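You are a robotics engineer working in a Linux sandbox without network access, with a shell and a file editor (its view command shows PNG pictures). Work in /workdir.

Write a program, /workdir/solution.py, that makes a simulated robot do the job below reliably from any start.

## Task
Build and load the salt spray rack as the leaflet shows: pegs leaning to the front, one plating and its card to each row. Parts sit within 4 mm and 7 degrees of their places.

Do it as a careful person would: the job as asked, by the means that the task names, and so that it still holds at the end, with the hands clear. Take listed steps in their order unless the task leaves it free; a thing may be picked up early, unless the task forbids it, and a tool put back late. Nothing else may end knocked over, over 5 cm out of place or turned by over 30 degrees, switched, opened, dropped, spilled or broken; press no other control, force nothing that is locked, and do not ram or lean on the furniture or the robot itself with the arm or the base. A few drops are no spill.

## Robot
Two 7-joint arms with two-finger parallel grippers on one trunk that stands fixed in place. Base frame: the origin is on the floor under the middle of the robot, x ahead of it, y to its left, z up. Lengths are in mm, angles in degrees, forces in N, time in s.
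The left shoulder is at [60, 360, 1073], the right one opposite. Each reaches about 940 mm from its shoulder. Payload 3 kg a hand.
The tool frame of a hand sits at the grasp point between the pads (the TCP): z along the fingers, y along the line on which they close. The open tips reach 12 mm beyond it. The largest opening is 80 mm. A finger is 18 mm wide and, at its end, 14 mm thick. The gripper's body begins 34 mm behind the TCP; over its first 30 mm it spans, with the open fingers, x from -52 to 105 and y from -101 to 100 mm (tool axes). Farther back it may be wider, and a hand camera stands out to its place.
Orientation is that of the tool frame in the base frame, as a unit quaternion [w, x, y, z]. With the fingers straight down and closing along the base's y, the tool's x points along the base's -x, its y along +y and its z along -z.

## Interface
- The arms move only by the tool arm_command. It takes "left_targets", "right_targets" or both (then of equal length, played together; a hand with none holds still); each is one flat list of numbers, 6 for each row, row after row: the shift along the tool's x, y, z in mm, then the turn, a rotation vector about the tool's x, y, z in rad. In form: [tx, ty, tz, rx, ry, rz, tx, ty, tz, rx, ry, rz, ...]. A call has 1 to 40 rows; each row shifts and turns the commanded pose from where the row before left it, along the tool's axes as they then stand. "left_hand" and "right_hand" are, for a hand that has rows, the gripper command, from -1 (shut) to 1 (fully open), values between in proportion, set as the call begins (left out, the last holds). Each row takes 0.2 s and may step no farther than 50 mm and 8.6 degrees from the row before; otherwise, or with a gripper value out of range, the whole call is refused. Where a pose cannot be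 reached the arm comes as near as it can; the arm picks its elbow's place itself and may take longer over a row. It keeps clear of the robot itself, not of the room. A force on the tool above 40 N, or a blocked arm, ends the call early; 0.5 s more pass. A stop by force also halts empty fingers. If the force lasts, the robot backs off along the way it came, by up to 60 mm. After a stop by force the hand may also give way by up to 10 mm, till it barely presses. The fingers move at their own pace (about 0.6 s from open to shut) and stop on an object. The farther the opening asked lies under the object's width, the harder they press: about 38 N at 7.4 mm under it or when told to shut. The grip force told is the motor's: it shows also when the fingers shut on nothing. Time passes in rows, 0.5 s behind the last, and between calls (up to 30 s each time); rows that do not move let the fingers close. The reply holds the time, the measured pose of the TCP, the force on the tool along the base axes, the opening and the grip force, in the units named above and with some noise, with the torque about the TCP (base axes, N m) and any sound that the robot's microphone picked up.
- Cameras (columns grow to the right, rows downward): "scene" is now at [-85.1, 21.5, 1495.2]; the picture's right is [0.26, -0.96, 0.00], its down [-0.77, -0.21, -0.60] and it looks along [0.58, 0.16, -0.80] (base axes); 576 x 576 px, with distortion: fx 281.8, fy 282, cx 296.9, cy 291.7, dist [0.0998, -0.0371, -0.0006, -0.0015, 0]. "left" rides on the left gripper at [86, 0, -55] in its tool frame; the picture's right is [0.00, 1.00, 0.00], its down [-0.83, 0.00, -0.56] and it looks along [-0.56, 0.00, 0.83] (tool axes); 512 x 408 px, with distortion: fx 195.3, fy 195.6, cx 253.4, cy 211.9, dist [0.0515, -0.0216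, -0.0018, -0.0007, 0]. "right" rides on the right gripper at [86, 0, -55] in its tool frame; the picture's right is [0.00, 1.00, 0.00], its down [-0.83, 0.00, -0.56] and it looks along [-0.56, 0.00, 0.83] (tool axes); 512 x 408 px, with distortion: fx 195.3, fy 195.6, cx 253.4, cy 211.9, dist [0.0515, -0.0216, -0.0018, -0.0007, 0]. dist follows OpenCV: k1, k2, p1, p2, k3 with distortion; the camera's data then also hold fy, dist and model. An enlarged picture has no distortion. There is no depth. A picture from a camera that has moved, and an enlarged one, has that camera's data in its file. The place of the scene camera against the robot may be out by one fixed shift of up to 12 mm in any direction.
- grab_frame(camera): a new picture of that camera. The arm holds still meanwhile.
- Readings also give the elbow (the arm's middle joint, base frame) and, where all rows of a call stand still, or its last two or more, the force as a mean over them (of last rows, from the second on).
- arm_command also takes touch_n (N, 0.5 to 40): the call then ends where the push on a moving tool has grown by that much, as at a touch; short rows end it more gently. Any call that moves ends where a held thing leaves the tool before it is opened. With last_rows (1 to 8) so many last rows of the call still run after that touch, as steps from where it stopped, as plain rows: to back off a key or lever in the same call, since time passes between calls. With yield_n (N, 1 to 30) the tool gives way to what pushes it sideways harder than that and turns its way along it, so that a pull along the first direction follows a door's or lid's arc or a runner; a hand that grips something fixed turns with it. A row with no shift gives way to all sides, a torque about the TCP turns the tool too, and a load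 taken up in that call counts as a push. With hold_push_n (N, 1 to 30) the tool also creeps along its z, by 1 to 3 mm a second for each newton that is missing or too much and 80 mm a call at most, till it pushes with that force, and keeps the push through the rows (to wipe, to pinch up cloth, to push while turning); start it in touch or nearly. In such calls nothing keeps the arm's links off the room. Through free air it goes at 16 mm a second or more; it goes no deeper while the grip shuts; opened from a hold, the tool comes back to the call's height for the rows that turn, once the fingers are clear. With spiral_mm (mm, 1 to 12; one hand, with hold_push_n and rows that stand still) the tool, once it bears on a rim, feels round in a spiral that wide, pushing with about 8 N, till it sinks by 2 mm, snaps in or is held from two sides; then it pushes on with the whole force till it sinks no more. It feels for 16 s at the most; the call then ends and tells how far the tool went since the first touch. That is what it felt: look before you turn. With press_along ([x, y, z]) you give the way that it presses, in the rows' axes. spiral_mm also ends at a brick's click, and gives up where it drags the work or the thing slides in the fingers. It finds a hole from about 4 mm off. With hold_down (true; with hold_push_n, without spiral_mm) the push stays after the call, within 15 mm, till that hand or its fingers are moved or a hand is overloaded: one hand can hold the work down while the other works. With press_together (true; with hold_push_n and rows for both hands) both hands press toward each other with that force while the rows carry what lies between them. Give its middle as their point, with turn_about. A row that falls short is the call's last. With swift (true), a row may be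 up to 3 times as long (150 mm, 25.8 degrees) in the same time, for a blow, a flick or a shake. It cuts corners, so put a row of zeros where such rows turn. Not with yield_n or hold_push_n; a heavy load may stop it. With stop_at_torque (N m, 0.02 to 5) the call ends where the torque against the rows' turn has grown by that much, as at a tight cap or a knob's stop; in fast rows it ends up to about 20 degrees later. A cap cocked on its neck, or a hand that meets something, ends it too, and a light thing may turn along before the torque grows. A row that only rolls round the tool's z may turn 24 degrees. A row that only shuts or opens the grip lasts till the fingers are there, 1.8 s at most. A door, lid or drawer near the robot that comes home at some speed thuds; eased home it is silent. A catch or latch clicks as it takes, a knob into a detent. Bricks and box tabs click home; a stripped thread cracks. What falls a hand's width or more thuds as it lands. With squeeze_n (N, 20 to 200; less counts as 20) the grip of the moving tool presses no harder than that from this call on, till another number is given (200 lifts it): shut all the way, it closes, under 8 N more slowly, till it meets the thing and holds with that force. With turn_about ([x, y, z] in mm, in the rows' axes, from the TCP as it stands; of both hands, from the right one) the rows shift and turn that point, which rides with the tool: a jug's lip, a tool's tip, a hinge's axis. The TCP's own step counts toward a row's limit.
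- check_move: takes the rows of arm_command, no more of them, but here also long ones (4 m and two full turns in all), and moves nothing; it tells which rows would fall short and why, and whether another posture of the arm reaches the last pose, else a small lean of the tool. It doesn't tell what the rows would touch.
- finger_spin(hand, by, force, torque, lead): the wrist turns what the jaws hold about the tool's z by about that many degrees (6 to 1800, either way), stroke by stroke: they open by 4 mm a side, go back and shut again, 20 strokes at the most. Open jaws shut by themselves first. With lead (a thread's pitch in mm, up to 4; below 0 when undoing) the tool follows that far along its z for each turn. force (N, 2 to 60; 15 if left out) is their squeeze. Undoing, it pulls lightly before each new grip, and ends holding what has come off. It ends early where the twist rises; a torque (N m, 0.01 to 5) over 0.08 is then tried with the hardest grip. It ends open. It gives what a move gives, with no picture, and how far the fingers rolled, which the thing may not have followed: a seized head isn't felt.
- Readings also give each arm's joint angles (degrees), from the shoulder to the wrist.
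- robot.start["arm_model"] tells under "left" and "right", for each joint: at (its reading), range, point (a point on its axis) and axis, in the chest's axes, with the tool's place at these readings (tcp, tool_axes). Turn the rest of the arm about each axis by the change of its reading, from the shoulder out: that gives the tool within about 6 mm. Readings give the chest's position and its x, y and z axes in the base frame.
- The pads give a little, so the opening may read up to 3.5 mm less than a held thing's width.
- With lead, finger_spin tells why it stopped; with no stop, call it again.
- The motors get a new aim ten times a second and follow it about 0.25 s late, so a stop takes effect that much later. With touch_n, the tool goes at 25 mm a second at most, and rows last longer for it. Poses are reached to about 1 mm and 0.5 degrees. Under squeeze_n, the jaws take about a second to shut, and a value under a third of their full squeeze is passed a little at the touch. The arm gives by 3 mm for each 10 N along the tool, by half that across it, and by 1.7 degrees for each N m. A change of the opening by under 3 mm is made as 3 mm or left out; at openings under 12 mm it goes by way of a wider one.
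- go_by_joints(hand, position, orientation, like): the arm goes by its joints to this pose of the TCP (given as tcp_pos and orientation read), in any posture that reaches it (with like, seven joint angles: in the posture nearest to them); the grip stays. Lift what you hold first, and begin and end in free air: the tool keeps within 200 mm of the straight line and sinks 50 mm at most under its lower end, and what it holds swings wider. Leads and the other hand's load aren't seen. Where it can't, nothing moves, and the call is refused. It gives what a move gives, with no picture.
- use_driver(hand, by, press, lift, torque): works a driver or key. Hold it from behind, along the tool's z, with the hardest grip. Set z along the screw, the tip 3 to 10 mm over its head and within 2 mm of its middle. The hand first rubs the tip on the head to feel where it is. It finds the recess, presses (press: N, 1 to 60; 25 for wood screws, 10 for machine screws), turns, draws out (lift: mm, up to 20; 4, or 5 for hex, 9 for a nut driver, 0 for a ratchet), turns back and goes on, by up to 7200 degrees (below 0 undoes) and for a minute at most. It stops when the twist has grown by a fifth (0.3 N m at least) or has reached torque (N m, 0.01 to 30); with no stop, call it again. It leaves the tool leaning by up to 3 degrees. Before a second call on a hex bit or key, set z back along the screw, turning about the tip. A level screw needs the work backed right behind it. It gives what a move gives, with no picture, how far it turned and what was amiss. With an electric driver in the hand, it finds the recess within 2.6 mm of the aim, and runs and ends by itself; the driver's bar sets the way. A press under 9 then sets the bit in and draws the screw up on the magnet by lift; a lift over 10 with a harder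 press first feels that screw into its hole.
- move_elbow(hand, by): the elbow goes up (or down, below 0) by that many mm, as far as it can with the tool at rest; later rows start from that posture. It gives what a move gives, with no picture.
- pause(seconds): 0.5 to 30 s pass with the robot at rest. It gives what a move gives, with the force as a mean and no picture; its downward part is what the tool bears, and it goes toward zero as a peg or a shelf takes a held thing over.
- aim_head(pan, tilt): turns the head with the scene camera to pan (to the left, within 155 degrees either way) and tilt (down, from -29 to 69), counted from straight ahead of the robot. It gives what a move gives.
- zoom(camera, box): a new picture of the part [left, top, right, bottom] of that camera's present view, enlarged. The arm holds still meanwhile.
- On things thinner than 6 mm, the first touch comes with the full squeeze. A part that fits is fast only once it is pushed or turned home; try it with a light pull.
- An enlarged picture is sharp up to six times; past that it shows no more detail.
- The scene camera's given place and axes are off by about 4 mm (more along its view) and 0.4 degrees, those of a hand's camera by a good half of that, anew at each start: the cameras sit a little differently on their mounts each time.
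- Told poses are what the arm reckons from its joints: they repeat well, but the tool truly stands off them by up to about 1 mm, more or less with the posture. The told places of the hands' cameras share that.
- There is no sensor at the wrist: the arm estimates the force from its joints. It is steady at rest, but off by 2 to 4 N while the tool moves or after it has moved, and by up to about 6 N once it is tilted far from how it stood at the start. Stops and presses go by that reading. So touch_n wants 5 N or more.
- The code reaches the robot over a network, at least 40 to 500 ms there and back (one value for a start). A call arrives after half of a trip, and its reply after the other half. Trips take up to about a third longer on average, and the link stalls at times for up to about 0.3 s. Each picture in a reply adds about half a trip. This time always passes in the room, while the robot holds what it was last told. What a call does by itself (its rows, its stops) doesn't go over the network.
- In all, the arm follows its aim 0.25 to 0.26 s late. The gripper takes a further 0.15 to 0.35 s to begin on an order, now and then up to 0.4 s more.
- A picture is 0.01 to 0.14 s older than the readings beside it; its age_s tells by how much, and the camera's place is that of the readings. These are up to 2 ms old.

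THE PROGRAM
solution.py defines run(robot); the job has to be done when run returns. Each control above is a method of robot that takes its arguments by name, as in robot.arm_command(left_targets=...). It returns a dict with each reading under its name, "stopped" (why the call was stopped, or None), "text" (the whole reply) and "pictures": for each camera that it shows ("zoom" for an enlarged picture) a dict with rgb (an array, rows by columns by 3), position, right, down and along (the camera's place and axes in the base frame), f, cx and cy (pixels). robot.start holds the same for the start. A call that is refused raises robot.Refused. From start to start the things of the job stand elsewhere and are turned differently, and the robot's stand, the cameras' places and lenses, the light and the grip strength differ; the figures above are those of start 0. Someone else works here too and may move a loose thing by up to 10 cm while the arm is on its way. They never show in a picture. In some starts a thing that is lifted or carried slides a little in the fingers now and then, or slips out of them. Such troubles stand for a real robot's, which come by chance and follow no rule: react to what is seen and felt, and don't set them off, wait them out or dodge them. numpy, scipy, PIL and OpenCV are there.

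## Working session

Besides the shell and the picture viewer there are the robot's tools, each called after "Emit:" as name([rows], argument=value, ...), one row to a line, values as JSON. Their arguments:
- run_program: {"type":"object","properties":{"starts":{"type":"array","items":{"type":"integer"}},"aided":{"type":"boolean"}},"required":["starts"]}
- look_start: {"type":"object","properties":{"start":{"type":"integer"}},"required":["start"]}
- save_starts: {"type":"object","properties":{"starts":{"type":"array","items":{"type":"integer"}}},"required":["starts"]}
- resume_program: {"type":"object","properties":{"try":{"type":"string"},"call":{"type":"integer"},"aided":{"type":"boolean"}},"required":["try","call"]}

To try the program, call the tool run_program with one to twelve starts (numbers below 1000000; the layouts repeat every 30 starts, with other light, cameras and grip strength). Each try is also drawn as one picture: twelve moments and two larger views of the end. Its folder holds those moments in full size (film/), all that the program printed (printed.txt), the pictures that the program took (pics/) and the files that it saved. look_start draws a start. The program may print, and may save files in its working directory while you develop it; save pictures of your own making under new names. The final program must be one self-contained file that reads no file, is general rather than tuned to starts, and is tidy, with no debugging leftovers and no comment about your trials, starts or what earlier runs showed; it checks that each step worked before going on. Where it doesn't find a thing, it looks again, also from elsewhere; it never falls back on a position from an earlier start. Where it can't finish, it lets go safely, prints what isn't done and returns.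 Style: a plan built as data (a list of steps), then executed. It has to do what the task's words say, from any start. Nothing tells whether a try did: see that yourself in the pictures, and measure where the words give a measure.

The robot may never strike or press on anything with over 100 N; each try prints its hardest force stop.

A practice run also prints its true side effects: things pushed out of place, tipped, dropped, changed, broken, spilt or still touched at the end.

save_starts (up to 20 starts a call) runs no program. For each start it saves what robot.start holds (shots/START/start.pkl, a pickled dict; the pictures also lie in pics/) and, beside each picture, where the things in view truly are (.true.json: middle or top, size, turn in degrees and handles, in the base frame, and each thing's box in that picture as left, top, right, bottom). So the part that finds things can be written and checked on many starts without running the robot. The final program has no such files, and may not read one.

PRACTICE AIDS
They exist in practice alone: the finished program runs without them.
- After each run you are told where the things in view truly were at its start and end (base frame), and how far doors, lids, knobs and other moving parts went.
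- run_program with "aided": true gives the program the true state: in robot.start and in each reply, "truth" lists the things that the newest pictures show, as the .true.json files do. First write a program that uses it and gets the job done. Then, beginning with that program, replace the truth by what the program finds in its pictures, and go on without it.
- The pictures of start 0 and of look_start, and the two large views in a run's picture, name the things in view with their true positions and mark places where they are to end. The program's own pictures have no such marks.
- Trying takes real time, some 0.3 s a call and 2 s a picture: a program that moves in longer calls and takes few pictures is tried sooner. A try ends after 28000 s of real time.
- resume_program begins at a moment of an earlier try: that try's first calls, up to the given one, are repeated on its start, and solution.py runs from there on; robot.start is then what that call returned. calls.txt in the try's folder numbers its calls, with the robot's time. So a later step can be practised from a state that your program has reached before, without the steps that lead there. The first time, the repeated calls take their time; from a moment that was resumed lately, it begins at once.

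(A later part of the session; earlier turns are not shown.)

```bash
cd /workdir && ls && wc -l src/*.py && cat src/10_geometry.py src/20_parts.py src/25_plan.py
```

```text
__pycache__
body.py
build.sh
cam0.py
col.py
dev_hooks.py
devlib.py
drop2_hooks.py
drop3_hooks.py
drop_hooks.py
ed.py
exp1.py
exp2.py
exp3.py
exp4.py
fg2.py
fg3.py
fg4.py
fg5.py
fitgeo.py
hl.py
lg.sh
mkres.py
mont.py
o1.txt
o2.txt
off.py
off2.py
off3.py
off4.py
off5.py
off6.py
off7.py
off_base.py
pics
runs
shots
slips.py
solution.py
src
src_v1
src_v2
src_v3
src_v4
src_v5
src_v6
start0
summ.py
t1.py
t10.py
t11.py
t12.py
t13.py
t2.py
t3.py
t4.py
t5.py
t6.py
t7.py
t8.py
t9.py
vt.py
w2.py
w3.py
w4.py
w5.py
w6.py
w7.py
wall.py
worlds.pkl
  199 src/10_geometry.py
   88 src/20_parts.py
  145 src/25_plan.py
  309 src/30_vision.py
  195 src/40_arm.py
  287 src/50_bench.py
  579 src/60_job.py
 1802 total
"""Builds and loads the salt spray rack: two ends, three peg bars, twelve test nuts, three lot cards."""
import contextlib
import functools
import itertools
from dataclasses import dataclass

import cv2
import numpy as np
from scipy import ndimage
from scipy.interpolate import RegularGridInterpolator
from scipy.spatial import ConvexHull
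from scipy.spatial.transform import Rotation


# ---------------------------------------------------------------- poses (4 x 4, mm and degrees)

def pose(x=0.0, y=0.0, z=0.0, yaw=0.0, pitch=0.0, roll=0.0):
    T = np.eye(4)
    T[:3, :3] = Rotation.from_euler("ZYX", [yaw, pitch, roll], degrees=True).as_matrix()
    T[:3, 3] = x, y, z
    return T


def pose_of(origin, *axes):
    T = pose(*origin)
    T[:3, :3] = Rotation.from_matrix(np.array(axes, float).T).as_matrix()
    return T


def twist(v):
    """The pose for a shift in mm and a rotation vector in rad."""
    T = np.eye(4)
    T[:3, :3] = Rotation.from_rotvec(v[3:]).as_matrix()
    T[:3, 3] = v[:3]
    return T


def untwist(T):
    return np.r_[T[:3, 3], Rotation.from_matrix(T[:3, :3]).as_rotvec()]


def inv(T):
    return np.linalg.inv(T)


def apply(T, points):
    return np.asarray(points, float) @ T[:3, :3].T + T[:3, 3]


def heading(T):
    return np.degrees(np.arctan2(T[1, 0], T[0, 0]))


def angle_between(a, b):
    return np.degrees(np.arctan2(np.linalg.norm(np.cross(a, b)), np.dot(a, b)))


def tilt(tool):
    """How far the tool points away from straight down."""
    return angle_between(tool[:3, 2], (0, 0, -1))


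def gap(A, B):
    """Distance and angle between two poses."""
    v = untwist(inv(A) @ B)
    return np.linalg.norm(v[:3]), np.degrees(np.linalg.norm(v[3:]))


def unit(v):
    return v / np.maximum(np.linalg.norm(v, axis=-1, keepdims=True), 1e-12)


# ---------------------------------------------------------------- solids

def box(x, y, z):
    return np.array(list(itertools.product(x, y, z)), float)


def ring(radius, z, sides=20):
    a = np.arange(sides) * 2 * np.pi / sides
    return np.c_[radius * np.cos(a), radius * np.sin(a), np.full(sides, z)]


def rounded(length, width, radius, z):
    x, y = length / 2 - radius, width / 2 - radius
    return np.vstack([ring(radius, z, 12) + corner for corner in box((-x, x), (-y, y), (0,))])


def pocket(x, y, length, width, floor, top, lead):
    """A rectangular recess with a chamfered mouth, as two cuts."""
    def section(grow, z):
        return box((x - length / 2 - grow, x + length / 2 + grow), (y - width / 2 - grow, y + width / 2 + grow), z)
    return [section(0, (floor, top)), np.r_[section(0, (top - lead,)), section(lead, (top + 0.01,))]]


class Solid:
    """Convex pieces joined together, less convex cuts; holds sample points along all their edges."""

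    def __init__(self, pieces, cuts=(), step=3.0):
        self.pieces = pieces
        self.corners = np.vstack(pieces)
        self.low, self.high = self.corners.min(0), self.corners.max(0)
        self.centre, self.size = (self.low + self.high) / 2, np.linalg.norm(self.high - self.low)
        self.is_cut = np.array([False] * len(pieces) + [True] * len(cuts))
        self.planes, samples = [], []
        for corners in [*pieces, *cuts]:
            hull = ConvexHull(corners)
            self.planes.append(np.unique(hull.equations.round(6), axis=0))
            for i, neighbours in enumerate(hull.neighbors):
                for k, j in enumerate(neighbours):
                    if i < j and hull.equations[i, :3] @ hull.equations[j, :3] < 0.9999:
                        a, b = corners[np.delete(hull.simplices[i], k)]
                        length = np.linalg.norm(b - a)
                        count = max(1, round(length / step))
                        share = min(1.0, length / count / step)
                        samples += [np.r_[a + (b - a) * (n + 0.5) / count, (b - a) / length, share] for n in range(count)]
        samples = np.array(samples)
        samples = samples[((samples[:, :3] > self.low - 0.4) & (samples[:, :3] < self.high + 0.4)).all(1)]
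        self.points, self.tangents, self.shares = samples[:, :3], samples[:, 3:6], samples[:, 6]

    def cast(self, origin, rays):
        """Distance (inf for a miss) and surface normal where rays from one point first meet the solid."""
        rows = np.arange(len(rays))
        enter, leave, normals = [], [], []
        for planes, cut in zip(self.planes, self.is_cut):
            slope = rays @ planes[:, :3].T
            slope[np.abs(slope) < 1e-9] = 1e-9
            t = -(planes[:, :3] @ origin + planes[:, 3]) / slope
            near, far = np.where(slope < 0, t, -np.inf), np.where(slope > 0, t, np.inf)
            enter.append(near.max(1))
            leave.append(far.min(1))
            normals.append(-planes[far.argmin(1), :3] if cut else planes[near.argmax(1), :3])
        enter, leave = np.array(enter), np.array(leave)
        hits = np.where((enter < leave) & (leave > 0), np.where(self.is_cut[:, None], leave, enter), np.inf)
        within = (hits[:, None] + 0.02 > enter) & (hits[:, None] + 0.02 < leave)
        hits[~within[:, ~self.is_cut].any(1) | within[:, self.is_cut].any(1)] = np.inf
        first = hits.argmin(0)
        return hits[first, rows], np.array(normals)[first, rows]

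    def edges_seen_from(self, eye):
        """Indices of the samples that lie on a visible crease or outline."""
        offset = self.points - eye
        distance = np.linalg.norm(offset, axis=1)
        across = np.cross(unit(offset), self.tangents)
        sides = [self.cast(eye, unit(offset + s * 0.08 * unit(across))) for s in (1, -1)]
        (t1, n1), (t2, n2) = [(np.minimum(t, 1e6), n) for t, n in sides]
        here = np.minimum(np.abs(t1 - distance), np.abs(t2 - distance)) < 1.2
        crease = ((n1 * n2).sum(1) < 0.85) | (np.abs(t1 - t2) > 2.5)
        return np.flatnonzero(here & crease & (np.linalg.norm(across, axis=1) > 0.15))

    def distance(self, points, limit):
        """A lower bound on the distance to the nearest of the points (below 0 inside), at most limit."""
        near = points[((points > self.low - limit) & (points < self.high + limit)).all(1)]
        depth = np.array([(near @ planes[:, :3].T + planes[:, 3]).max(1) for planes in self.planes])
        return np.vstack([depth[~self.is_cut].min(0), -depth[self.is_cut]]).max(0).min(initial=limit)


@dataclass(eq=False)
class Body:
    solid: Solid
    pose: np.ndarray
    colour: str = ""

    @property
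    def centre(self):
        return apply(self.pose, self.solid.centre)

    @property
    def corners(self):
        return apply(self.pose, self.solid.corners)

    @property
    def span(self):
        """The radius of a close look at it."""
        return 40 + self.solid.size / 2

    def moved(self, move):
        return Body(self.solid, move @ self.pose, self.colour)

    def surrounds(self, point, margin):
        local = apply(inv(self.pose), point)
        return (local > self.solid.low - margin).all() and (local < self.solid.high + margin).all()

    def hides(self, eye, points):
        """Which of the points this body hides from the eye."""
        local = inv(self.pose)
        eye, points = apply(local, eye), apply(local, points)
        if (np.minimum(eye, points.min(0)) > self.solid.high).any() or (np.maximum(eye, points.max(0)) < self.solid.low).any():
            return np.zeros(len(points), bool)
        return self.solid.cast(eye, unit(points - eye))[0] < np.linalg.norm(points - eye, axis=1) - 0.5

    def clearance(self, other, limit):
        """The gap between two bodies, at most limit."""
        relative = inv(self.pose) @ other.pose
        corners = apply(relative, other.solid.corners)
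        if (corners.min(0) > self.solid.high + limit).any() or (corners.max(0) < self.solid.low - limit).any():
            return limit
        return min(self.solid.distance(apply(relative, other.solid.points), limit),
                   other.solid.distance(apply(inv(relative), self.solid.points), limit))


# ---------------------------------------------------------------- the things, each with its origin under its middle

BENCH = 750.0
SLOT_X, SLOT_FLOOR = 105.0, 10.0
STEPS = {"front": (-50.0, 40.0), "middle": (0.0, 60.0), "back": (50.0, 80.0)}
NOTCH_DEPTH = 12.0
PEGS = [pose(x, 0, 16, roll=15) for x in (-76, -38, 0, 38)]
CARD_SLOT = pose(77, 0, 21)


def end_solid():
    pieces = []
    for y, top in STEPS.values():
        pieces.append(box((-9, 9), (y - 25, y + 25), (0, top - NOTCH_DEPTH)))
        for s in (-1, 1):
            pieces.append(np.r_[box((-9, 9), (y + s * 25, y + s * 7.4), (0, top - 1.5)),
                                box((-9, 9), (y + s * 25, y + s * 8.9), (top,))])
    return Solid(pieces, step=2.5)


def bar_solid():
    tenons = box((-118, 118), (-7, 7), (0.5, 12))
    beam = np.r_[box((-94.5, 94.5), (-12,), (0, 12.8)), box((-94.5, 94.5), (12,), (0, 19.2))]
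    holder = box((60.7, 93.3), (-8, 8), (5, 34))
    peg = np.r_[ring(3.5, -2), ring(3.5, 17), ring(2, 20)]
    return Solid([tenons, beam, holder, *(apply(T, peg) for T in PEGS)],
                 pocket(CARD_SLOT[0, 3], 0, 24.6, 4.6, CARD_SLOT[2, 3], 34, 1.0), step=2.5)


def nut_solid():
    body = np.r_[ring(9.8, 1, 6), ring(9.8, 29, 6), ring(8.45, 0, 24), ring(8.45, 30, 24)]
    bore = [np.r_[ring(4.5, -1), ring(4.5, 31)], np.r_[ring(4.5, 29.2), ring(5.25, 30.01)], np.r_[ring(4.5, 0.8), ring(5.25, -0.01)]]
    return Solid([body], bore, step=1.5)


@functools.cache
def hand_solid(opening, with_camera=True):
    """The gripper in its tool frame, with the wrist behind it."""
    pieces = [np.r_[box((-18, 18), (-95, 95), (-34,)), box((-22, 22), (-100, 100), (-43,)), box((-31, 31), (-102, 102), (-100,))],
              box((-52, -28), (-18, 18), (-80, -40)), np.r_[ring(50, -100, 12), ring(58, -330, 12)]]
    for s in (-1, 1):
        def finger(inner, outer, half_width, z):
            return box((-half_width, half_width), (s * (opening / 2 + inner), s * (opening / 2 + outer)), z)
        pieces += [finger(0, 14, 9, (-6.5, 12)), np.r_[finger(8, 14.5, 9, (-6.5,)), finger(16, 26, 10.5, (-22,))],
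                   finger(10, 26, 10.5, (-34, -22))]
    if with_camera:
        pieces += [apply(pose(92.5, 0, -64.5, pitch=-34), box((-12, 12), (-14, 14), (-11, 11))),
                   np.r_[box((30,), (-6, 6), (-98, -86)), box((85,), (-6, 6), (-74, -62))]]
    return Solid(pieces, step=6.0)


@functools.cache
def swept_hand(opening, slant):
    """The room that the hand takes on the last stretch of a way that runs at that angle to its fingers."""
    way = apply(pose(pitch=slant), (0, 0, -38))
    return Solid([np.r_[piece, piece + way] for piece in hand_solid(opening).pieces], step=7.0)


BASE = Solid([box((-130, 130), (-90, 90), (0, 22))],
             [cut for s in (-1, 1) for cut in pocket(s * SLOT_X, 0, 18.8, 150.8, SLOT_FLOOR, 22, 1.5)], step=4.0)
END, BAR, NUT = end_solid(), bar_solid(), nut_solid()
CARD = Solid([box((-12, 12), (-2, 2), (0, 40))], step=1.5)
STAND = Solid([box((-75, 75), (-17.7, 17.7), (0, 15.7))], [box((x - 13, x + 13), (-3, 3), (5, 16)) for x in (-50, 0, 50)])
TRAY = Solid([np.r_[rounded(236, 180, 20, 0), rounded(236, 180, 20, 13)]],
             [np.r_[rounded(204, 148, 6, 3), rounded(284, 228, 46, 58)]], step=6.0)
LEAFLET = Solid([np.r_[box((-212, 212), (0, 125), (0,)), box((-212, 212), (83,), (289,))]], step=6.0)
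WALL = Solid([box((10, 300), (-1500, 1500), (0, 2000))], step=500)
TOP = Solid([box((100, 1500), (-1500, 1500), (-60, 0))], step=500)
SHOULDER = Solid([np.r_[ring(120, -350, 10), ring(120, 130, 10)]], step=60)


class PadEdges:
    """The sharp edges of the finger pads as the hand's own camera sees them, at one opening."""
    opening = 24.0

    def __init__(self):
        lines = np.array([[(8.5, 1, 9.6), (8.5, 9, 9.6)], [(8.5, 9.46, 9.6), (8.5, 9.46, -5.9)],
                          [(8.5, 8.1, -5.9), (-8.55, 8.1, -5.8)], [(-8.55, 8, -5.8), (-8.55, 0.5, -5.8)],
                          [(-8.55, -0.13, -5.8), (-3.5, -0.13, -5.8)]]) + [0, self.opening / 2, 0]
        lines = np.r_[lines, lines * [1, -1, 1]]
        self.points = np.vstack([np.linspace(a, b, 20)[2:-2] for a, b in lines])
        self.tangents = np.repeat(unit(lines[:, 1] - lines[:, 0]), 16, axis=0)
        self.shares = np.ones(len(self.points))

    def edges_seen_from(self, eye):
        return np.arange(len(self.points))


# ---------------------------------------------------------------- how parts are handled, and the plan

DOWN = pose(pitch=180)
X, Y, Z = np.eye(3)


@dataclass(eq=False)
class Grasp:
    """A way to hold a part."""
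    pose: np.ndarray        # of the tool, in the part's frame
    width: float            # of the part there
    pinch: float = 9.0      # how far under that width the fingers close
    cost: float = 0.0
    slack: float = 0.0      # how far above its pose the ground may stop the hand

    @property
    def gape(self):
        """The opening with which the hand comes and leaves."""
        return round(max(self.width + 7, 14))


def both_ways(angles):
    return sorted({*angles, *(-angle for angle in angles)})


def grasps(point, yaws, pitches, width, **more):
    """Grasps from above on a part that stands, pitched either way round a point."""
    return [Grasp(pose(*point, yaw) @ DOWN @ pose(pitch=pitch), width, **more) for yaw in yaws for pitch in both_ways(pitches)]


def side_grasps(point, ups, closing, pitches, width, depth, slack=4.0, **more):
    """Grasps on a part that lies with one of these axes up; the fingertips reach that deep under the point."""
    found = []
    for up, sign, pitch in itertools.product(ups, (1, -1), both_ways(pitches)):
        frame, slant = pose_of(point, sign * np.cross(closing, up), sign * closing, up), np.radians(abs(pitch))
        back = 12 + (9 * np.sin(slant) - depth) / np.cos(slant)
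        found.append(Grasp(frame @ DOWN @ pose(pitch=pitch) @ pose(z=-back), width, slack=slack, **more))
    return found


def flat_pinches(height, closing, pitches, width, cost):
    """Grasps by the edges on a card that lies flat, with the fingertips right down on the ground."""
    return side_grasps((0, 0, height), (Y,), closing, pitches, width, 2.8, slack=3.0, pinch=5.0, cost=cost)


def from_top_end(grasps):
    return [grasp for grasp in grasps if tilt(grasp.pose) < 90]


@functools.cache
def fingertip_touches():
    """Ways to hold the end of one finger just over the origin, with the hand narrow or wide open."""
    found = []
    for pitch, roll, width, side in itertools.product(both_ways((0, 15, 30, 45)), both_ways((0, 8, 16)), (7, 73), (1, -1)):
        turn, inner = DOWN @ pose(pitch=pitch, roll=roll), (width + 7) / 2
        tip = apply(turn, box((-9, 9), (side * inner, side * (inner + 14)), (12,)))
        tool = pose(*Z - tip[tip[:, 2] < tip[:, 2].min() + 0.5].mean(0)) @ turn
        if Body(hand_solid(width + 7), tool).corners[:, 2].min() > -15:
            found += [Grasp(pose(yaw=yaw) @ tool, width, cost=width / 40) for yaw in range(0, 360, 15)]
    return found


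def blinds_camera(grasp):
    """Whether a bar that is held so lies close in front of the hand's camera."""
    x, _, z = apply(grasp.pose, (86, 0, -55))
    return abs(x) < 118 and z < 60


@dataclass(eq=False)
class Kind:
    """A sort of part."""
    solid: Solid
    grasps: list            # fit for putting it in
    rough_grasps: list      # fit only for moving it about
    symmetries: list        # turns that leave it the same
    rests: list             # its ways to lie, first as it is laid out
    yaws: tuple             # the headings that differ when it is laid out
    depth: float            # how deep it goes home
    lean: float = 0.0       # how far it may lean as it is stood on the bench
    wobble: float = 0.0     # a cost for standing it on the bench
    props: tuple = ()       # its ways to lie against other things


@dataclass(eq=False)
class Part(Body):
    """A part as last seen; one that is askew does not rest flat on the bench."""
    kind: Kind = None
    askew: bool = False


def resting(*heights_and_turns):
    return [pose(z=BENCH + height, pitch=pitch, roll=roll) for height, pitch, roll in heights_and_turns]


ENDS = Kind(
    solid=END,
    grasps=grasps((0, 15, 53), (90, -90), (0, 15), 18) + grasps((0, 33, 70), (90, -90), (0, 15), 18, cost=1)
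    + grasps((0, 15, 53), (90, -90), (30,), 18, cost=3) + grasps((0, 33, 70), (90, -90), (30,), 18, cost=3),
    rough_grasps=side_grasps((0, 50, 71), (X, -X), Y, (0, 30, 45), 50, 8)
    + side_grasps((0, 12, 30), (X, -X), Z, (0, 20), 60, 8) + side_grasps((0, -38, 20), (X, -X), Z, (0, 20), 40, 8, cost=2),
    symmetries=[pose()], rests=resting((0, 0, 0), (9, 90, 0), (9, -90, 0)), yaws=(-180, 180), depth=12)
BARS = Kind(
    solid=BAR,
    grasps=grasps((10, 0, 14), (0, 180), (0,), 24)
    + [grasp for x in (19, -19, -45, -70, -84) for grasp in grasps((x, 0, 16), (0, 180), (0, 15), 24, cost=abs(x) / 15)
       if not blinds_camera(grasp)]
    + grasps((77, 0, 33.5), (90, -90), (0,), 32.6, cost=5),
    rough_grasps=side_grasps((77, 0, 29), (Y, -Y), X, (0, 30, 45), 32.6, 9.5),
    symmetries=[pose()], rests=resting((0, 0, 0), (12, 0, 90), (12, 0, -90)), yaws=(-180, 180), depth=12, lean=20)
NUTS = Kind(
    solid=NUT,
    grasps=grasps((0, 0, 27), (0,), (0, 15, 30), 17, slack=3.0),
    rough_grasps=side_grasps((0, 0, 22), (Y,), X, (0, 30, 45), 19.6, 7.5) + side_grasps((0, 0, 15), (Y,), Z, (0, 20), 30, 7.5, cost=2),
    symmetries=[flip @ pose(yaw=yaw) for flip in (pose(), pose(z=30, pitch=180)) for yaw in range(0, 360, 60)],
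    rests=resting((3, 0, 0), (10, 0, 90)), yaws=(0, 60), depth=20, lean=12, props=resting((8, 0, 55)))
CARDS = Kind(
    solid=CARD,
    grasps=grasps((0, 0, 40), (90,), (0, 15, 30, 45), 24, pinch=5.0) + grasps((0, 0, 38), (0,), (0, 15, 30, 45), 4, pinch=4.0, cost=12)
    + from_top_end(flat_pinches(31, X, (30, 45), 24, cost=3)) + from_top_end(side_grasps((0, 0, 30), (X, -X), Y, (45,), 4, 5, pinch=4.0, cost=12)),
    rough_grasps=flat_pinches(20, X, (0, 15, 30), 24, cost=0) + flat_pinches(20, Z, (0, 15, 30), 40, cost=2)
    + flat_pinches(7, X, (0, 15, 30), 24, cost=2) + flat_pinches(33, X, (0, 15), 24, cost=2),
    symmetries=[pose(), pose(yaw=180)], rests=resting((5, 0, 0), (2, 0, -90)), yaws=(-180, 0), depth=13, wobble=35,
    props=resting((2, 0, -55), (13, 90, 0)))


@dataclass(eq=False)
class Step:
    """Puts a part at its seat in the frame of the first of the rack's parts that guide it."""
    name: str
    kind: Kind
    colour: str
    guides: tuple
    seat: np.ndarray


ROWS = (("back", "black", "green"), ("middle", "gold", "red"), ("front", "silver", "blue"))
PLAN = [
    *(Step(f"{side} end", ENDS, "white", ("base",), pose(x, 0, SLOT_FLOOR)) for side, x in (("right", SLOT_X), ("left", -SLOT_X))),
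    *(Step(f"{row} bar", BARS, "white", ("base", "left end", "right end"), pose(0, y, SLOT_FLOOR + top - NOTCH_DEPTH))
      for row, (y, top) in STEPS.items()),
    *(Step(f"{plating} nut {n}", NUTS, plating, (f"{row} bar",), peg) for row, plating, _ in ROWS for n, peg in enumerate(PEGS, 1)),
    *(Step(f"{colour} card", CARDS, colour, (f"{row} bar",), CARD_SLOT) for row, _, colour in ROWS),
]
```

```bash
cd /workdir && cat src/30_vision.py
```

```text
# ---------------------------------------------------------------- pictures

# Ranges of brightness, red over blue, green over both and green over blue, as logarithms against the grey of the rack's base.
COLOURS = [
    ("bench", (-1.7, -0.4), (-1.3, -0.15), (0.22, 0.8)),
    ("grey", (-0.9, 0.22), (-0.22, 0.17), (-0.1, 0.12)),
    ("white", (-0.05, 0.9), (0.05, 0.3), (-0.1, 0.14)),
    ("paper", (0.1, 0.9), (-0.15, 0.08), (-0.1, 0.1)),
    ("wood", (-1.3, 0.2), (0.45, 1.05), (-0.05, 0.22)),
    ("black", (-3.0, -0.7), (-0.3, 0.25), (-0.15, 0.15)),
    ("black", (-3.4, -1.8), (-0.62, 0.1), (-0.1, 0.42)),
    ("gold", (-1.3, 0.3), (0.7, 2.2), (0.2, 0.8)),
    ("silver", (-0.55, 0.8), (-0.35, 0.05), (0.0, 0.2)),
    ("green", (-1.7, 0.1), (-0.7, 0.6), (0.3, 1.4), (0.31, 1.1)),
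    ("red", (-1.6, 0.1), (0.6, 2.4), (-1.0, -0.12)),
    ("blue", (-1.6, 0.1), (-2.0, -0.45), (-0.35, 0.15)),
]


class View:
    """An undistorted picture, the pose of its camera, and the bodies of the robot that stand in its way."""

    def __init__(self, picture, camera_pose, white, screens=()):
        self.pose, self.white, self.screens = camera_pose, white, list(screens)
        self.eye = camera_pose[:3, 3]
        self.focal, self.middle = picture["f"], np.array([picture["cx"], picture["cy"]])
        self.rgb = cv2.GaussianBlur(np.asarray(picture["rgb"], np.float32), (0, 0), 0.8)
        self.likenesses, self.heed = {}, np.ones(self.rgb.shape[:2], np.float32)

    def pixels(self, points):
        local = apply(inv(self.pose), points)
        return self.middle + self.focal * local[..., :2] / np.maximum(local[..., 2:], 1e-3)

    def shows(self, points, screens=()):
        pixels = self.pixels(points)
        seen = ((pixels > 3) & (pixels < np.array(self.rgb.shape[1::-1]) - 4)).all(1)
        for body in [*self.screens, *screens]:
            if seen.any():
                seen[seen] = ~body.hides(self.eye, points[seen])
        return seen

    def sample(self, image, pixels, border=cv2.BORDER_CONSTANT):
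        return cv2.remap(image, np.clip(pixels, -9e3, 9e3).astype(np.float32), None, cv2.INTER_LINEAR, borderMode=border)

    def silhouette(self, bodies):
        mask = np.zeros(self.rgb.shape[:2], np.uint8)
        for body in bodies:
            for piece in body.solid.pieces:
                corners = apply(body.pose, piece)
                if (apply(inv(self.pose), corners)[:, 2] > 5).all():
                    cv2.fillConvexPoly(mask, cv2.convexHull(np.rint(self.pixels(corners)).astype(np.int32)), 1)
        return mask > 0

    def disregard(self, body):
        """Keeps the outline of a body in front from passing for an edge of something behind it."""
        self.heed = 1 - ndimage.binary_dilation(self.silhouette([body]), iterations=2).astype(np.float32)

    def match(self, colour):
        """For each pixel, from 0 to 1, how well it has that colour."""
        red, green, blue = np.moveaxis(np.log((self.rgb + 4) / (self.white + 4)), -1, 0)
        features = (red + green + blue) / 3, red - blue, green - (red + blue) / 2, green - blue
        inside = [np.min([np.minimum(f - low, high - f) / (0.15 * (high - low)) for f, (low, high) in zip(features, ranges)], axis=0)
                  for name, *ranges in COLOURS if name == colour]
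        return np.clip(np.max(inside, axis=0) + 0.5, 0, 1).astype(np.float32)

    def likeness(self, colour):
        """The match for that colour, with bores, letters and other holes filled in."""
        if colour not in self.likenesses:
            match = self.match(colour)
            self.likenesses[colour] = np.maximum(match, ndimage.binary_fill_holes(match > 0.8))
        return self.likenesses[colour]

    def colour_share(self, body, colour, screens=()):
        """The share of what shows of the body that has that colour."""
        rows, columns = (index[::len(index) // 400 + 1] for index in np.nonzero(self.silhouette([body])))
        if len(rows) == 0:
            return 0.0
        rays = unit(np.c_[np.c_[columns, rows] - self.middle, np.full(len(rows), self.focal)]) @ self.pose[:3, :3].T
        depth = body.solid.cast(apply(inv(body.pose), self.eye), rays @ body.pose[:3, :3])[0]
        seen = np.isfinite(depth) & self.shows(self.eye + rays * np.minimum(depth, 1e4)[:, None], screens)
        return self.likeness(colour)[rows, columns][seen].sum() / max(seen.sum(), 1)

    def colour_spill(self, body, colour, screens):
        """The share of a rim round the body that has that colour without a known thing being there."""
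        inner = ndimage.binary_dilation(self.silhouette([body]), iterations=2)
        rim = ndimage.binary_dilation(inner, iterations=4) & ~inner
        alike = self.silhouette([other for other in screens if other.colour == colour or other.solid is LEAFLET])
        return self.likeness(colour)[rim & ~alike].sum() / max(rim.sum(), 1)

    def flatten(self, image, xs, ys, z):
        """The picture laid onto a level plane, rows along x."""
        return self.sample(image, self.pixels(np.stack(np.broadcast_arrays(xs[:, None], ys, z), axis=-1)))


# ---------------------------------------------------------------- searching by silhouette

def stencil(body, eye, level, cell, half):
    """The body's shadow from the eye on a level plane, as weights: positive inside and negative on a rim around it."""
    mask = np.zeros((2 * half + 1,) * 2, np.uint8)
    for piece in body.solid.pieces:
        rays = apply(body.pose, piece) - eye
        shadow = (eye + rays * (level - eye[2]) / rays[:, 2:] - body.centre)[:, 1::-1] / cell + half
        cv2.fillConvexPoly(mask, cv2.convexHull(np.rint(shadow * 16).astype(np.int32)), 1, shift=4)
    rim = cv2.dilate(mask, np.ones((7, 7))) - mask
    return (mask / mask.sum() - rim / rim.sum()).astype(np.float32)


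def search(view, likeness, resting, area, yaws):
    """Scores and bodies for the places in the area (low and high x, y) where a resting body may lie."""
    level, extent = resting.centre[2], np.abs(resting.corners - resting.centre).max(0)
    radius, height = np.hypot(*extent[:2]), view.eye[2] - level
    cell = np.clip(radius / 30, 1, 5)
    steps = int(min(1.5 * height / extent[2], 200 / cell)) + 1
    found = []
    for x, y in itertools.product(*(np.arange(low + steps * cell, high + steps * cell, 2 * steps * cell) for low, high in area)):
        lean = np.hypot(x - view.eye[0], y - view.eye[1]) / (height - extent[2])
        half = int((radius * height / (height - extent[2]) + extent[2] * lean) / cell) + 5
        offsets = np.arange(-steps - half, steps + half + 1) * cell
        image = view.flatten(likeness, x + offsets, y + offsets, level)
        if image.sum() * cell ** 2 < radius ** 2 / 5 or image[half:-half, half:-half].max() < 0.5:
            continue
        for yaw in np.arange(*yaws, np.degrees(2 * cell / radius)):
            body = resting.moved(pose(x, y, 0, yaw) @ pose(*-resting.centre[:2]))
            scores = cv2.matchTemplate(image, stencil(body, view.eye, level, cell, half), cv2.TM_CCORR)
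            for i, j in np.argwhere((scores > 0.3) & (scores == cv2.dilate(scores, np.ones((15, 15))))):
                place = x + (i - steps) * cell, y + (j - steps) * cell
                if all(low <= v <= high for v, (low, high) in zip(place, area)):
                    found.append((scores[i, j], body.moved(pose(place[0] - x, place[1] - y))))
    return found


# ---------------------------------------------------------------- fitting edges

class Edges:
    """The edges of some bodies that one view should show: points, directions and weights."""

    def __init__(self, view, bodies, screens):
        rows = []
        for body in bodies:
            solid = body.solid
            index = solid.edges_seen_from(apply(inv(body.pose), view.eye))
            found = np.c_[apply(body.pose, solid.points[index]), solid.tangents[index] @ body.pose[:3, :3].T, solid.shares[index]]
            rows.append(found[view.shows(found[:, :3], [other for other in [*bodies, *screens] if other is not body])])
        rows = np.vstack(rows)
        rows = rows[::len(rows) // 700 + 1]
        self.view, self.points, self.tangents, self.weights = view, rows[:, :3], rows[:, 3:6], rows[:, 6]
        self.colour, self.covered = bodies[0].colour, {}
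        if len(rows) and bodies[0].solid is CARD and view.focal > 4 * np.linalg.norm(bodies[0].centre - view.eye):
            self.place(pose(), pose())
            mask = view.silhouette(bodies).astype(np.float32)
            self.covered = {side: view.sample(mask, (self.pixels + side * self.across)[:, None]) > 0.5 for side in (-4, 4)}

    def place(self, move, frame):
        """Projects the moved edges, and reckons by how many pixels a twist of frame shifts each across itself."""
        view = self.view
        points = apply(move, self.points)
        self.pixels = view.pixels(points)
        self.along = unit(view.pixels(points + 0.1 * self.tangents @ move[:3, :3].T) - self.pixels)
        self.across = self.along[:, ::-1] * [-1, 1]
        depth = apply(inv(view.pose), points)[:, 2:]
        slope = np.c_[view.focal * self.across, -(self.across * (self.pixels - view.middle)).sum(1)] / depth
        slope = slope @ view.pose[:3, :3].T @ frame[:3, :3]
        self.per_mm = np.linalg.norm(slope, axis=1)
        self.jacobian = np.c_[slope, np.cross(apply(inv(frame), points), slope)]

    def contrast(self, half):
        """The picture's slope across each edge, within half pixels of it; a card's edges count most where they bound its colour."""
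        line = self.pixels[:, None] + np.arange(-half - 1, half + 2)[:, None] * self.across[:, None]
        profile = np.mean([self.view.sample(self.view.rgb, line + k * self.along[:, None], cv2.BORDER_REPLICATE)
                           for k in (-3, -1.5, 0, 1.5, 3)], axis=0)
        slope = np.linalg.norm(profile[:, 2:] - profile[:, :-2], axis=2) / 2 * self.view.sample(self.view.heed, line[:, 1:-1])
        for side, covered in self.covered.items():
            alike = self.view.sample(self.view.likeness(self.colour), line[:, 1:-1] + side * self.across[:, None])
            slope *= np.where(covered, 0.35 + 0.65 * alike, 1 - 0.8 * alike)
        return slope

    def votes(self, twists):
        """For each twist, the weight of the edges that it brings near an edge in the picture."""
        shifts = self.jacobian.astype(np.float32) @ twists.T.astype(np.float32)
        half, slack = int(min(3 * shifts.std(1).max(), 200)) + 3, int(0.25 * shifts.std()) + 1
        contrast = self.contrast(half)
        strength = np.maximum(contrast - 1.5, 0) / (contrast + 5)
        strength = cv2.blur(cv2.dilate(strength, np.ones((1, 2 * slack - 1))), (slack | 1, 1))
        columns = np.clip(np.rint(shifts).astype(int) + half, 0, 2 * half)
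        return self.weights @ np.take_along_axis(strength, columns, 1)

    def nearest(self, within):
        """The offset in mm to the most likely edge in the picture, and how sure that edge is."""
        reach = np.maximum(2.0, within * self.per_mm)[:, None]
        half = int(np.median(reach)) + 2
        contrast, offsets = self.contrast(half), np.arange(1 - half, half)
        before, at, after = contrast[:, :-2], contrast[:, 1:-1], contrast[:, 2:]
        score = ((at >= after) & (at > before) & (at > 2.5)) * np.sqrt(np.minimum(at, 30)) * np.exp(-1.5 * (offsets / reach) ** 2)
        best = np.arange(len(score)), score.argmax(1)
        fraction = 0.5 * (before[best] - after[best]) / np.minimum(before[best] - 2 * at[best] + after[best], -1e-6)
        return (offsets[best[1]] + np.clip(fraction, -1, 1)) / self.per_mm, (score[best] > 0) * np.minimum(at[best] / 12, 1)


@dataclass(eq=False)
class Fit:
    move: np.ndarray
    support: float


def fit(bodies, views, frame, spread, screens=()):
    """Finds the one move, of about spread (mm, degrees) in frame's axes, that lays the bodies' edges on the pictures'."""
    sigma = np.r_[spread[:3], np.radians(spread[3:])]
    guesses = np.random.default_rng(0).normal(size=(3000, 6))
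    guesses[0] = 0
    x = np.zeros(6)
    for stage in (1.0, 0.45, 0.2, 0.08, -0.8, -0.5, -0.4):
        moved = frame @ twist(x)
        if stage in (1.0, 0.45, -0.8):
            anchor = moved
            edges = [Edges(view, [body.moved(moved @ inv(frame)) for body in bodies], screens) for view in views]
            edges = [e for e in edges if len(e.points) >= 8]
            if not edges:
                return Fit(np.eye(4), 0.0)
        for e in edges:
            e.place(moved @ inv(anchor), moved)
        weights = np.concatenate([e.weights for e in edges])
        if stage > 0:
            steps = guesses * sigma * stage
            score = sum(e.votes(steps) for e in edges) / weights.sum() - 0.002 * (((x + steps) / sigma) ** 2).sum(1)
            step = steps[score.argmax()]
        else:
            offsets, sureness = np.hstack([e.nearest(-stage) for e in edges])
            per_mm = np.concatenate([e.per_mm for e in edges])
            jacobian = np.vstack([e.jacobian for e in edges]) / per_mm[:, None]
            noise, step = np.maximum(0.15, 0.5 / per_mm), np.zeros(6)
            for _ in range(6):
                misfit = (offsets - jacobian @ step) / noise
                w = weights * sureness / (1 + misfit ** 2) / (3 * noise) ** 2
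                step = np.linalg.solve(jacobian.T @ (jacobian * w[:, None]) + np.diag(sigma ** -2),
                                       jacobian.T @ (w * offsets) - x / sigma ** 2)
        x = untwist(twist(x) @ twist(step))
    return Fit(frame @ twist(x) @ inv(frame), weights @ ((sureness > 0) & (np.abs(misfit) < 2.5)) / weights.sum())


def settle(body, views, shift, turn, screens=(), lift=1.0, tilt=0.3):
    """Fits a body that rests on something level."""
    return fit([body], views, pose(*body.centre), (shift, shift, lift, tilt, tilt, turn), screens)


def shortlist(sights, solid, colour, rests, yaws, known, count):
    """Up to count likely bodies that are none of the known ones, with score and view; sights are views with their areas."""
    candidates = []
    for view, area in sights:
        taken = view.silhouette([*view.screens, *(b for b in known if b.solid is LEAFLET or b.colour == colour)])
        likeness = view.likeness(colour) * np.where(taken, np.float32(0.25), np.float32(1))
        candidates += [(score, body, view) for rest in rests for score, body in search(view, likeness, Body(solid, rest, colour), area, yaws)]
    listed = []
    for score, body, view in sorted(candidates, key=lambda c: -c[0]):
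        rivals = [other for _, other, _ in listed if other.surrounds(body.centre, 6)]
        if len(listed) < count and len(rivals) <= len(rests) and all(gap(other.pose, body.pose)[1] > 20 for other in rivals) \
                and not any(other.solid is solid and other.surrounds(body.centre, 2) for other in known):
            listed.append((score, body, view))
    return listed


def best_apart(rated, known, count):
    """The best of the rated bodies that neither touch each other nor reach into known ones."""
    chosen = []
    for quality, body in sorted(rated, key=lambda r: -r[0]):
        if all(body.clearance(other, 0) > -4 for other in known) and all(body.clearance(other, 1) > 0 for _, other in chosen):
            chosen.append((quality, body))
    return chosen[:count]


def detect(sights, solid, colour, rest, yaws, count=1, known=(), lift=1.0):
    """Up to count bodies in that resting pose, best first, each with a quality from 0 to 1."""
    rated = []
    for score, body, view in shortlist(sights, solid, colour, [rest], yaws, known, 2 * count + 4):
        result = settle(body, [view], max(2.5, solid.size / 70), 350 / solid.size, known, lift)
        rated.append(((score + result.support) / 2, body.moved(result.move)))
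    return best_apart(rated, known, count)


def hunt(views, area, kind, colour, count, known, suspects):
    """Like detect, for parts that may lie any way and on other things; it takes views from different sides."""
    def rate(body, support):
        shown = [view for view in views if view.shows(body.corners, known).mean() > 0.3]
        fills = [view.colour_share(body, colour, known) - view.colour_spill(body, colour, known) for view in shown]
        return (support + sum(fills) / max(len(fills), 1.3)) / 2
    rests = [*kind.rests, *kind.props, *(pose(z=45) @ rest for rest in kind.rests)]
    listed, rated = shortlist([(view, area) for view in views], kind.solid, colour, rests, (-180, 180), known, 2 * count + 8), []
    for _, body, view in listed + [(1.0, body, views[0]) for body in suspects if body.kind is kind and body.colour == colour]:
        if body.corners[:, 2].min() < BENCH + 20 and np.abs(body.pose[2, :3]).max() > 0.99:
            result = settle(body, views, 3.0, 400 / kind.solid.size, known, lift=1.5)
            part = Part(kind.solid, result.move @ body.pose, colour, kind)
            rated.append((rate(part, result.support) + 0.04, part))
        for spread in ((3, 3, 14, 14, 14, 8), (2, 2, 5, 8, 8, 5)):
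            ray = Rotation.align_vectors([view.eye - body.centre], [(0, 0, 1)])[0].as_rotvec()
            result = fit([body], views, twist(np.r_[body.centre, ray]), spread, known)
            body = body.moved(result.move)
        if body.corners[:, 2].min() > BENCH - 4:
            rated.append((rate(body, result.support), Part(kind.solid, body.pose, colour, kind, askew=True)))
    return best_apart(rated, known, count)


def is_upside_down(card, view):
    """Whether the card's pale letter lies in its lower half."""
    face = 2 * np.sign(apply(inv(card.pose), view.eye)[1])
    letter = box(np.arange(-6, 7), (face,), np.arange(21, 35))
    upper, lower = (view.sample(view.rgb, view.pixels(apply(card.pose @ flip, letter))[None]).min(2).mean()
                    for flip in (pose(), pose(z=40, pitch=180)))
    return lower > upper
```

```bash
cd /workdir && cat src/40_arm.py
```

```text
# ---------------------------------------------------------------- the robot

class Setback(Exception):
    """Something did not go as planned; the step is taken up again."""


def camera_pose(picture):
    return pose_of(*(picture[key] for key in ("position", "right", "down", "along")))


class Camera:
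    """Takes enlarged pictures, which have no distortion; until the base is found, the first picture's mean counts as its grey."""

    def __init__(self, robot, name):
        self.robot, self.name, self.data = robot, name, robot.start["pictures"][name]
        self.white = self.data["rgb"].mean((0, 1))

    def view(self, own_pose, points, screens=()):
        """A view that takes in all the points, as far as the camera's field allows."""
        data = self.data
        local = apply(inv(own_pose), points)
        rays = local[:, :2] / np.maximum(local[:, 2:], 0.4 * np.linalg.norm(local, axis=1, keepdims=True))
        r2 = np.minimum((rays ** 2).sum(1, keepdims=True), 2)
        size = np.array(data["rgb"].shape[1::-1], float)
        pixels = [data["cx"], data["cy"]] + data["f"] * rays * (1 + data["dist"][0] * r2 + data["dist"][1] * r2 ** 2)
        low, high = np.clip(pixels.min(0), 0, size), np.clip(pixels.max(0), 0, size)
        half = size / 2 * np.clip(((high - low) / size).max(), 1 / 5, 1)
        middle = np.clip((low + high) / 2, half, size - half)
        reply = self.robot.zoom(camera=self.name, box=[float(v) for v in (*(middle - half), *(middle + half))])
        return View(reply["pictures"]["zoom"], own_pose, self.white, screens)


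class Arm:
    """One arm with its gripper, its camera and the part that it holds."""
    OPEN = 80.0
    PLAIN = np.array([-50.0, -22.0, 0.0, 133.0, 0.0, 69.0, -10.0])

    def __init__(self, robot, side):
        self.robot, self.side, self.reading = robot, side, robot.start
        self.sign = 1 if side == "left" else -1
        self.shoulder = np.array([60.0, 360.0 * self.sign, 1073.0])
        self.parking = pose(330, 700 * self.sign, 1130, 40 * self.sign) @ DOWN
        self.camera = Camera(robot, side)
        self.mount = inv(self.pose) @ camera_pose(self.camera.data)
        self.part = self.grasp = self.hold = None
        self.is_stuck = False

    @property
    def pose(self):
        w, x, y, z = self.reading[self.side + "_orientation"]
        T = pose(*self.reading[self.side + "_tcp_pos"])
        T[:3, :3] = Rotation.from_quat([x, y, z, w]).as_matrix()
        return T

    @property
    def opening(self):
        return float(self.reading[self.side + "_width"])

    @property
    def held(self):
        return Body(self.part.solid, self.pose @ self.hold, self.part.colour)

    def bodies(self, tool, opening=None):
        """The hand at that pose, and what it holds."""
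        hand = Body(hand_solid(round(self.opening if opening is None else opening)), tool)
        return [hand, Body(self.part.solid, tool @ self.hold)] if self.part else [hand]

    def spin_and_tilt(self, tool):
        """The tool's turn about the vertical, counted within the wrist's range, and its tilt from straight down."""
        axis = np.cross([0, 0, -1], tool[:3, 2])
        slant = unit(axis) * np.radians(tilt(tool))
        spin = heading(twist(np.r_[0, 0, 0, -slant]) @ tool @ DOWN)
        return spin - 360 * round((spin - self.easiest_spin(tool)) / 360), slant

    def easiest_spin(self, tool):
        x, y, _ = apply(tool, (0, 0, -207)) - self.shoulder
        return np.degrees(np.arctan2(y, x)) - 45 * self.sign

    def strain(self, tool):
        """A cost that is 0 well inside the arm's range and about 20 at its limits."""
        flange = apply(tool, (0, 0, -207)) - self.shoulder
        stretch = np.linalg.norm(flange - 88 * unit(flange - (flange @ tool[:3, 2]) * tool[:3, 2]))
        twisted = abs(self.spin_and_tilt(tool)[0] - self.easiest_spin(tool))
        return 20 * (max(0, (stretch - 630) / 80) ** 3 + max(0, (290 - stretch) / 120) ** 2 + max(0, (twisted - 110) / 50) ** 2)

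    def between(self, start, end, step=40.0, turn=8.0):
        """Poses along a straight line from just after start to end, turning the way that the wrist can."""
        (spin0, tilt0), (spin1, tilt1) = self.spin_and_tilt(start), self.spin_and_tilt(end)
        if gap(start, end)[1] < 12:
            spin1 -= 360 * round((spin1 - spin0) / 360)
        angle = np.hypot(spin1 - spin0, np.degrees(np.linalg.norm(tilt1 - tilt0))) * 1.1
        count = int(max(gap(start, end)[0] / step, angle / turn)) + 1
        first, last = np.r_[start[:3, 3], tilt0, spin0], np.r_[end[:3, 3], tilt1, spin1]
        return [twist(v[:6]) @ pose(yaw=v[6]) @ DOWN for v in np.linspace(first, last, count + 1)[1:]]

    def through(self, stations, **steps):
        return [T for a, b in zip([self.pose, *stations], stations) for T in self.between(a, b, **steps)]

    def rows(self, start, poses):
        return {self.side + "_targets": [float(v) for a, b in zip([start, *poses], poses) for v in untwist(inv(a) @ b)]}

    def can_reach(self, stations):
        reply = self.robot.check_move(**self.rows(self.pose, self.through(stations, step=300, turn=45)))
        return not any("would fall short" in key for key in reply)

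    def follow(self, poses, opening=None, **options):
        """Moves through the poses; tells whether something stopped the arm on the way."""
        if opening is not None:
            options[self.side + "_hand"] = float(np.clip(opening / 40 - 1, -1, 1))
        start = self.pose
        for first in range(0, len(poses), 40):
            chunk = poses[first:first + 40]
            self.reading = self.robot.arm_command(**self.rows(start, chunk), **options)
            if self.part and ("left the tool" in (self.reading["stopped"] or "") or self.opening < self.grasp.width - 0.75 * self.grasp.pinch):
                self.part = None
                raise Setback("the part slipped out of the fingers")
            if self.reading["stopped"]:
                return True
            start = chunk[-1]
        return False

    def go(self, stations):
        """A move through free air that comes to rest at each station."""
        for _ in range(2):
            if self.follow([T for a, b in zip([self.pose, *stations], stations) for T in (*self.between(a, b), b)]):
                raise Setback(self.reading["stopped"])
            if max(gap(self.pose, stations[-1])) < 4:
                return
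            stations = stations[-1:]
        self.is_stuck = True
        raise Setback(f"the {self.side} arm fell short")

    def raise_elbow(self):
        """Rows let the elbow wander sideways; this brings it back over the line from the shoulder to the wrist."""
        sideways = unit(np.cross([0, 0, 1], apply(self.pose, (0, 0, -207)) - self.shoulder))
        if abs((self.reading[self.side + "_elbow"] - self.shoulder) @ sideways) > 60:
            self.reading = self.robot.move_elbow(hand=self.side, by=250)

    @property
    def is_wound_up(self):
        return self.is_stuck or np.abs(self.reading[self.side + "_joint angles"])[[0, 2, 4]].max() > 100

    def tool_at(self, angles):
        model, T = self.robot.start["arm_model"][self.side], pose(*self.robot.start["chest position"])
        for point, axis, turn in zip(np.array(model["point"]), np.array(model["axis"]), np.radians(angles - model["at"])):
            T = T @ pose(*point) @ twist(np.r_[0, 0, 0, turn * axis]) @ pose(*-point)
        return T @ pose_of(model["tcp"], *model["tool_axes"])

    def swing(self, tool, angles):
        """Goes by the joints to a pose, in a posture like that one; tells whether there was a way."""
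        x, y, z, w = Rotation.from_matrix(tool[:3, :3]).as_quat().tolist()
        with contextlib.suppress(self.robot.Refused):
            self.reading = self.robot.go_by_joints(hand=self.side, position=tool[:3, 3].tolist(), orientation=[w, x, y, z], like=angles.tolist())
            return True
        return False

    def unwind(self):
        """Goes to the parking place in a plain posture; as long as there is no direct way, in stages with the arm drawn in."""
        self.is_stuck = False
        self.follow(self.through([self.clear_of_bench]))
        present = np.array(self.reading[self.side + "_joint angles"])
        stages = np.linspace(present, self.PLAIN, 7)
        stages[:, 1], stages[:, 3] = -35 * np.cos(np.radians(stages[:, 2])), 132
        for angles in [(present + stages[0]) / 2, *stages]:
            if self.swing(self.parking, self.PLAIN):
                return
            self.swing(self.tool_at(angles), angles)
        raise Setback(f"the {self.side} arm has no way to its parking place")

    @property
    def clear_of_bench(self):
        x, _, z = self.pose[:3, 3]
        return pose(min(0, 470 - x), 0, max(0, 1110 - z)) @ self.pose

    def feel(self, stations, step=5.0, force=10.0):
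        """A slow move that ends at a touch; tells whether there was one."""
        return self.follow(self.through(stations, step=step, turn=2.5), touch_n=force)

    def grip(self, opening):
        if abs(self.opening - opening) > 1.5:
            self.follow([self.pose], opening)

    def look(self, points):
        return self.camera.view(self.pose @ self.mount, points, [Body(hand_solid(round(self.opening), False), self.pose)])

    def calibrate(self):
        """Finds where the camera truly sits from the edges of the hand's own pads."""
        self.follow([self.pose], PadEdges.opening)
        view = self.camera.view(self.mount, box((-12, 12), (-32, 32), (-10, 14)))
        result = fit([Body(PadEdges(), np.eye(4))], [view], self.mount, (2.5, 2.5, 2.5, 0.05, 0.05, 0.3))
        if result.support > 0.7:
            self.mount = inv(result.move) @ self.mount
        return result.support > 0.7
```

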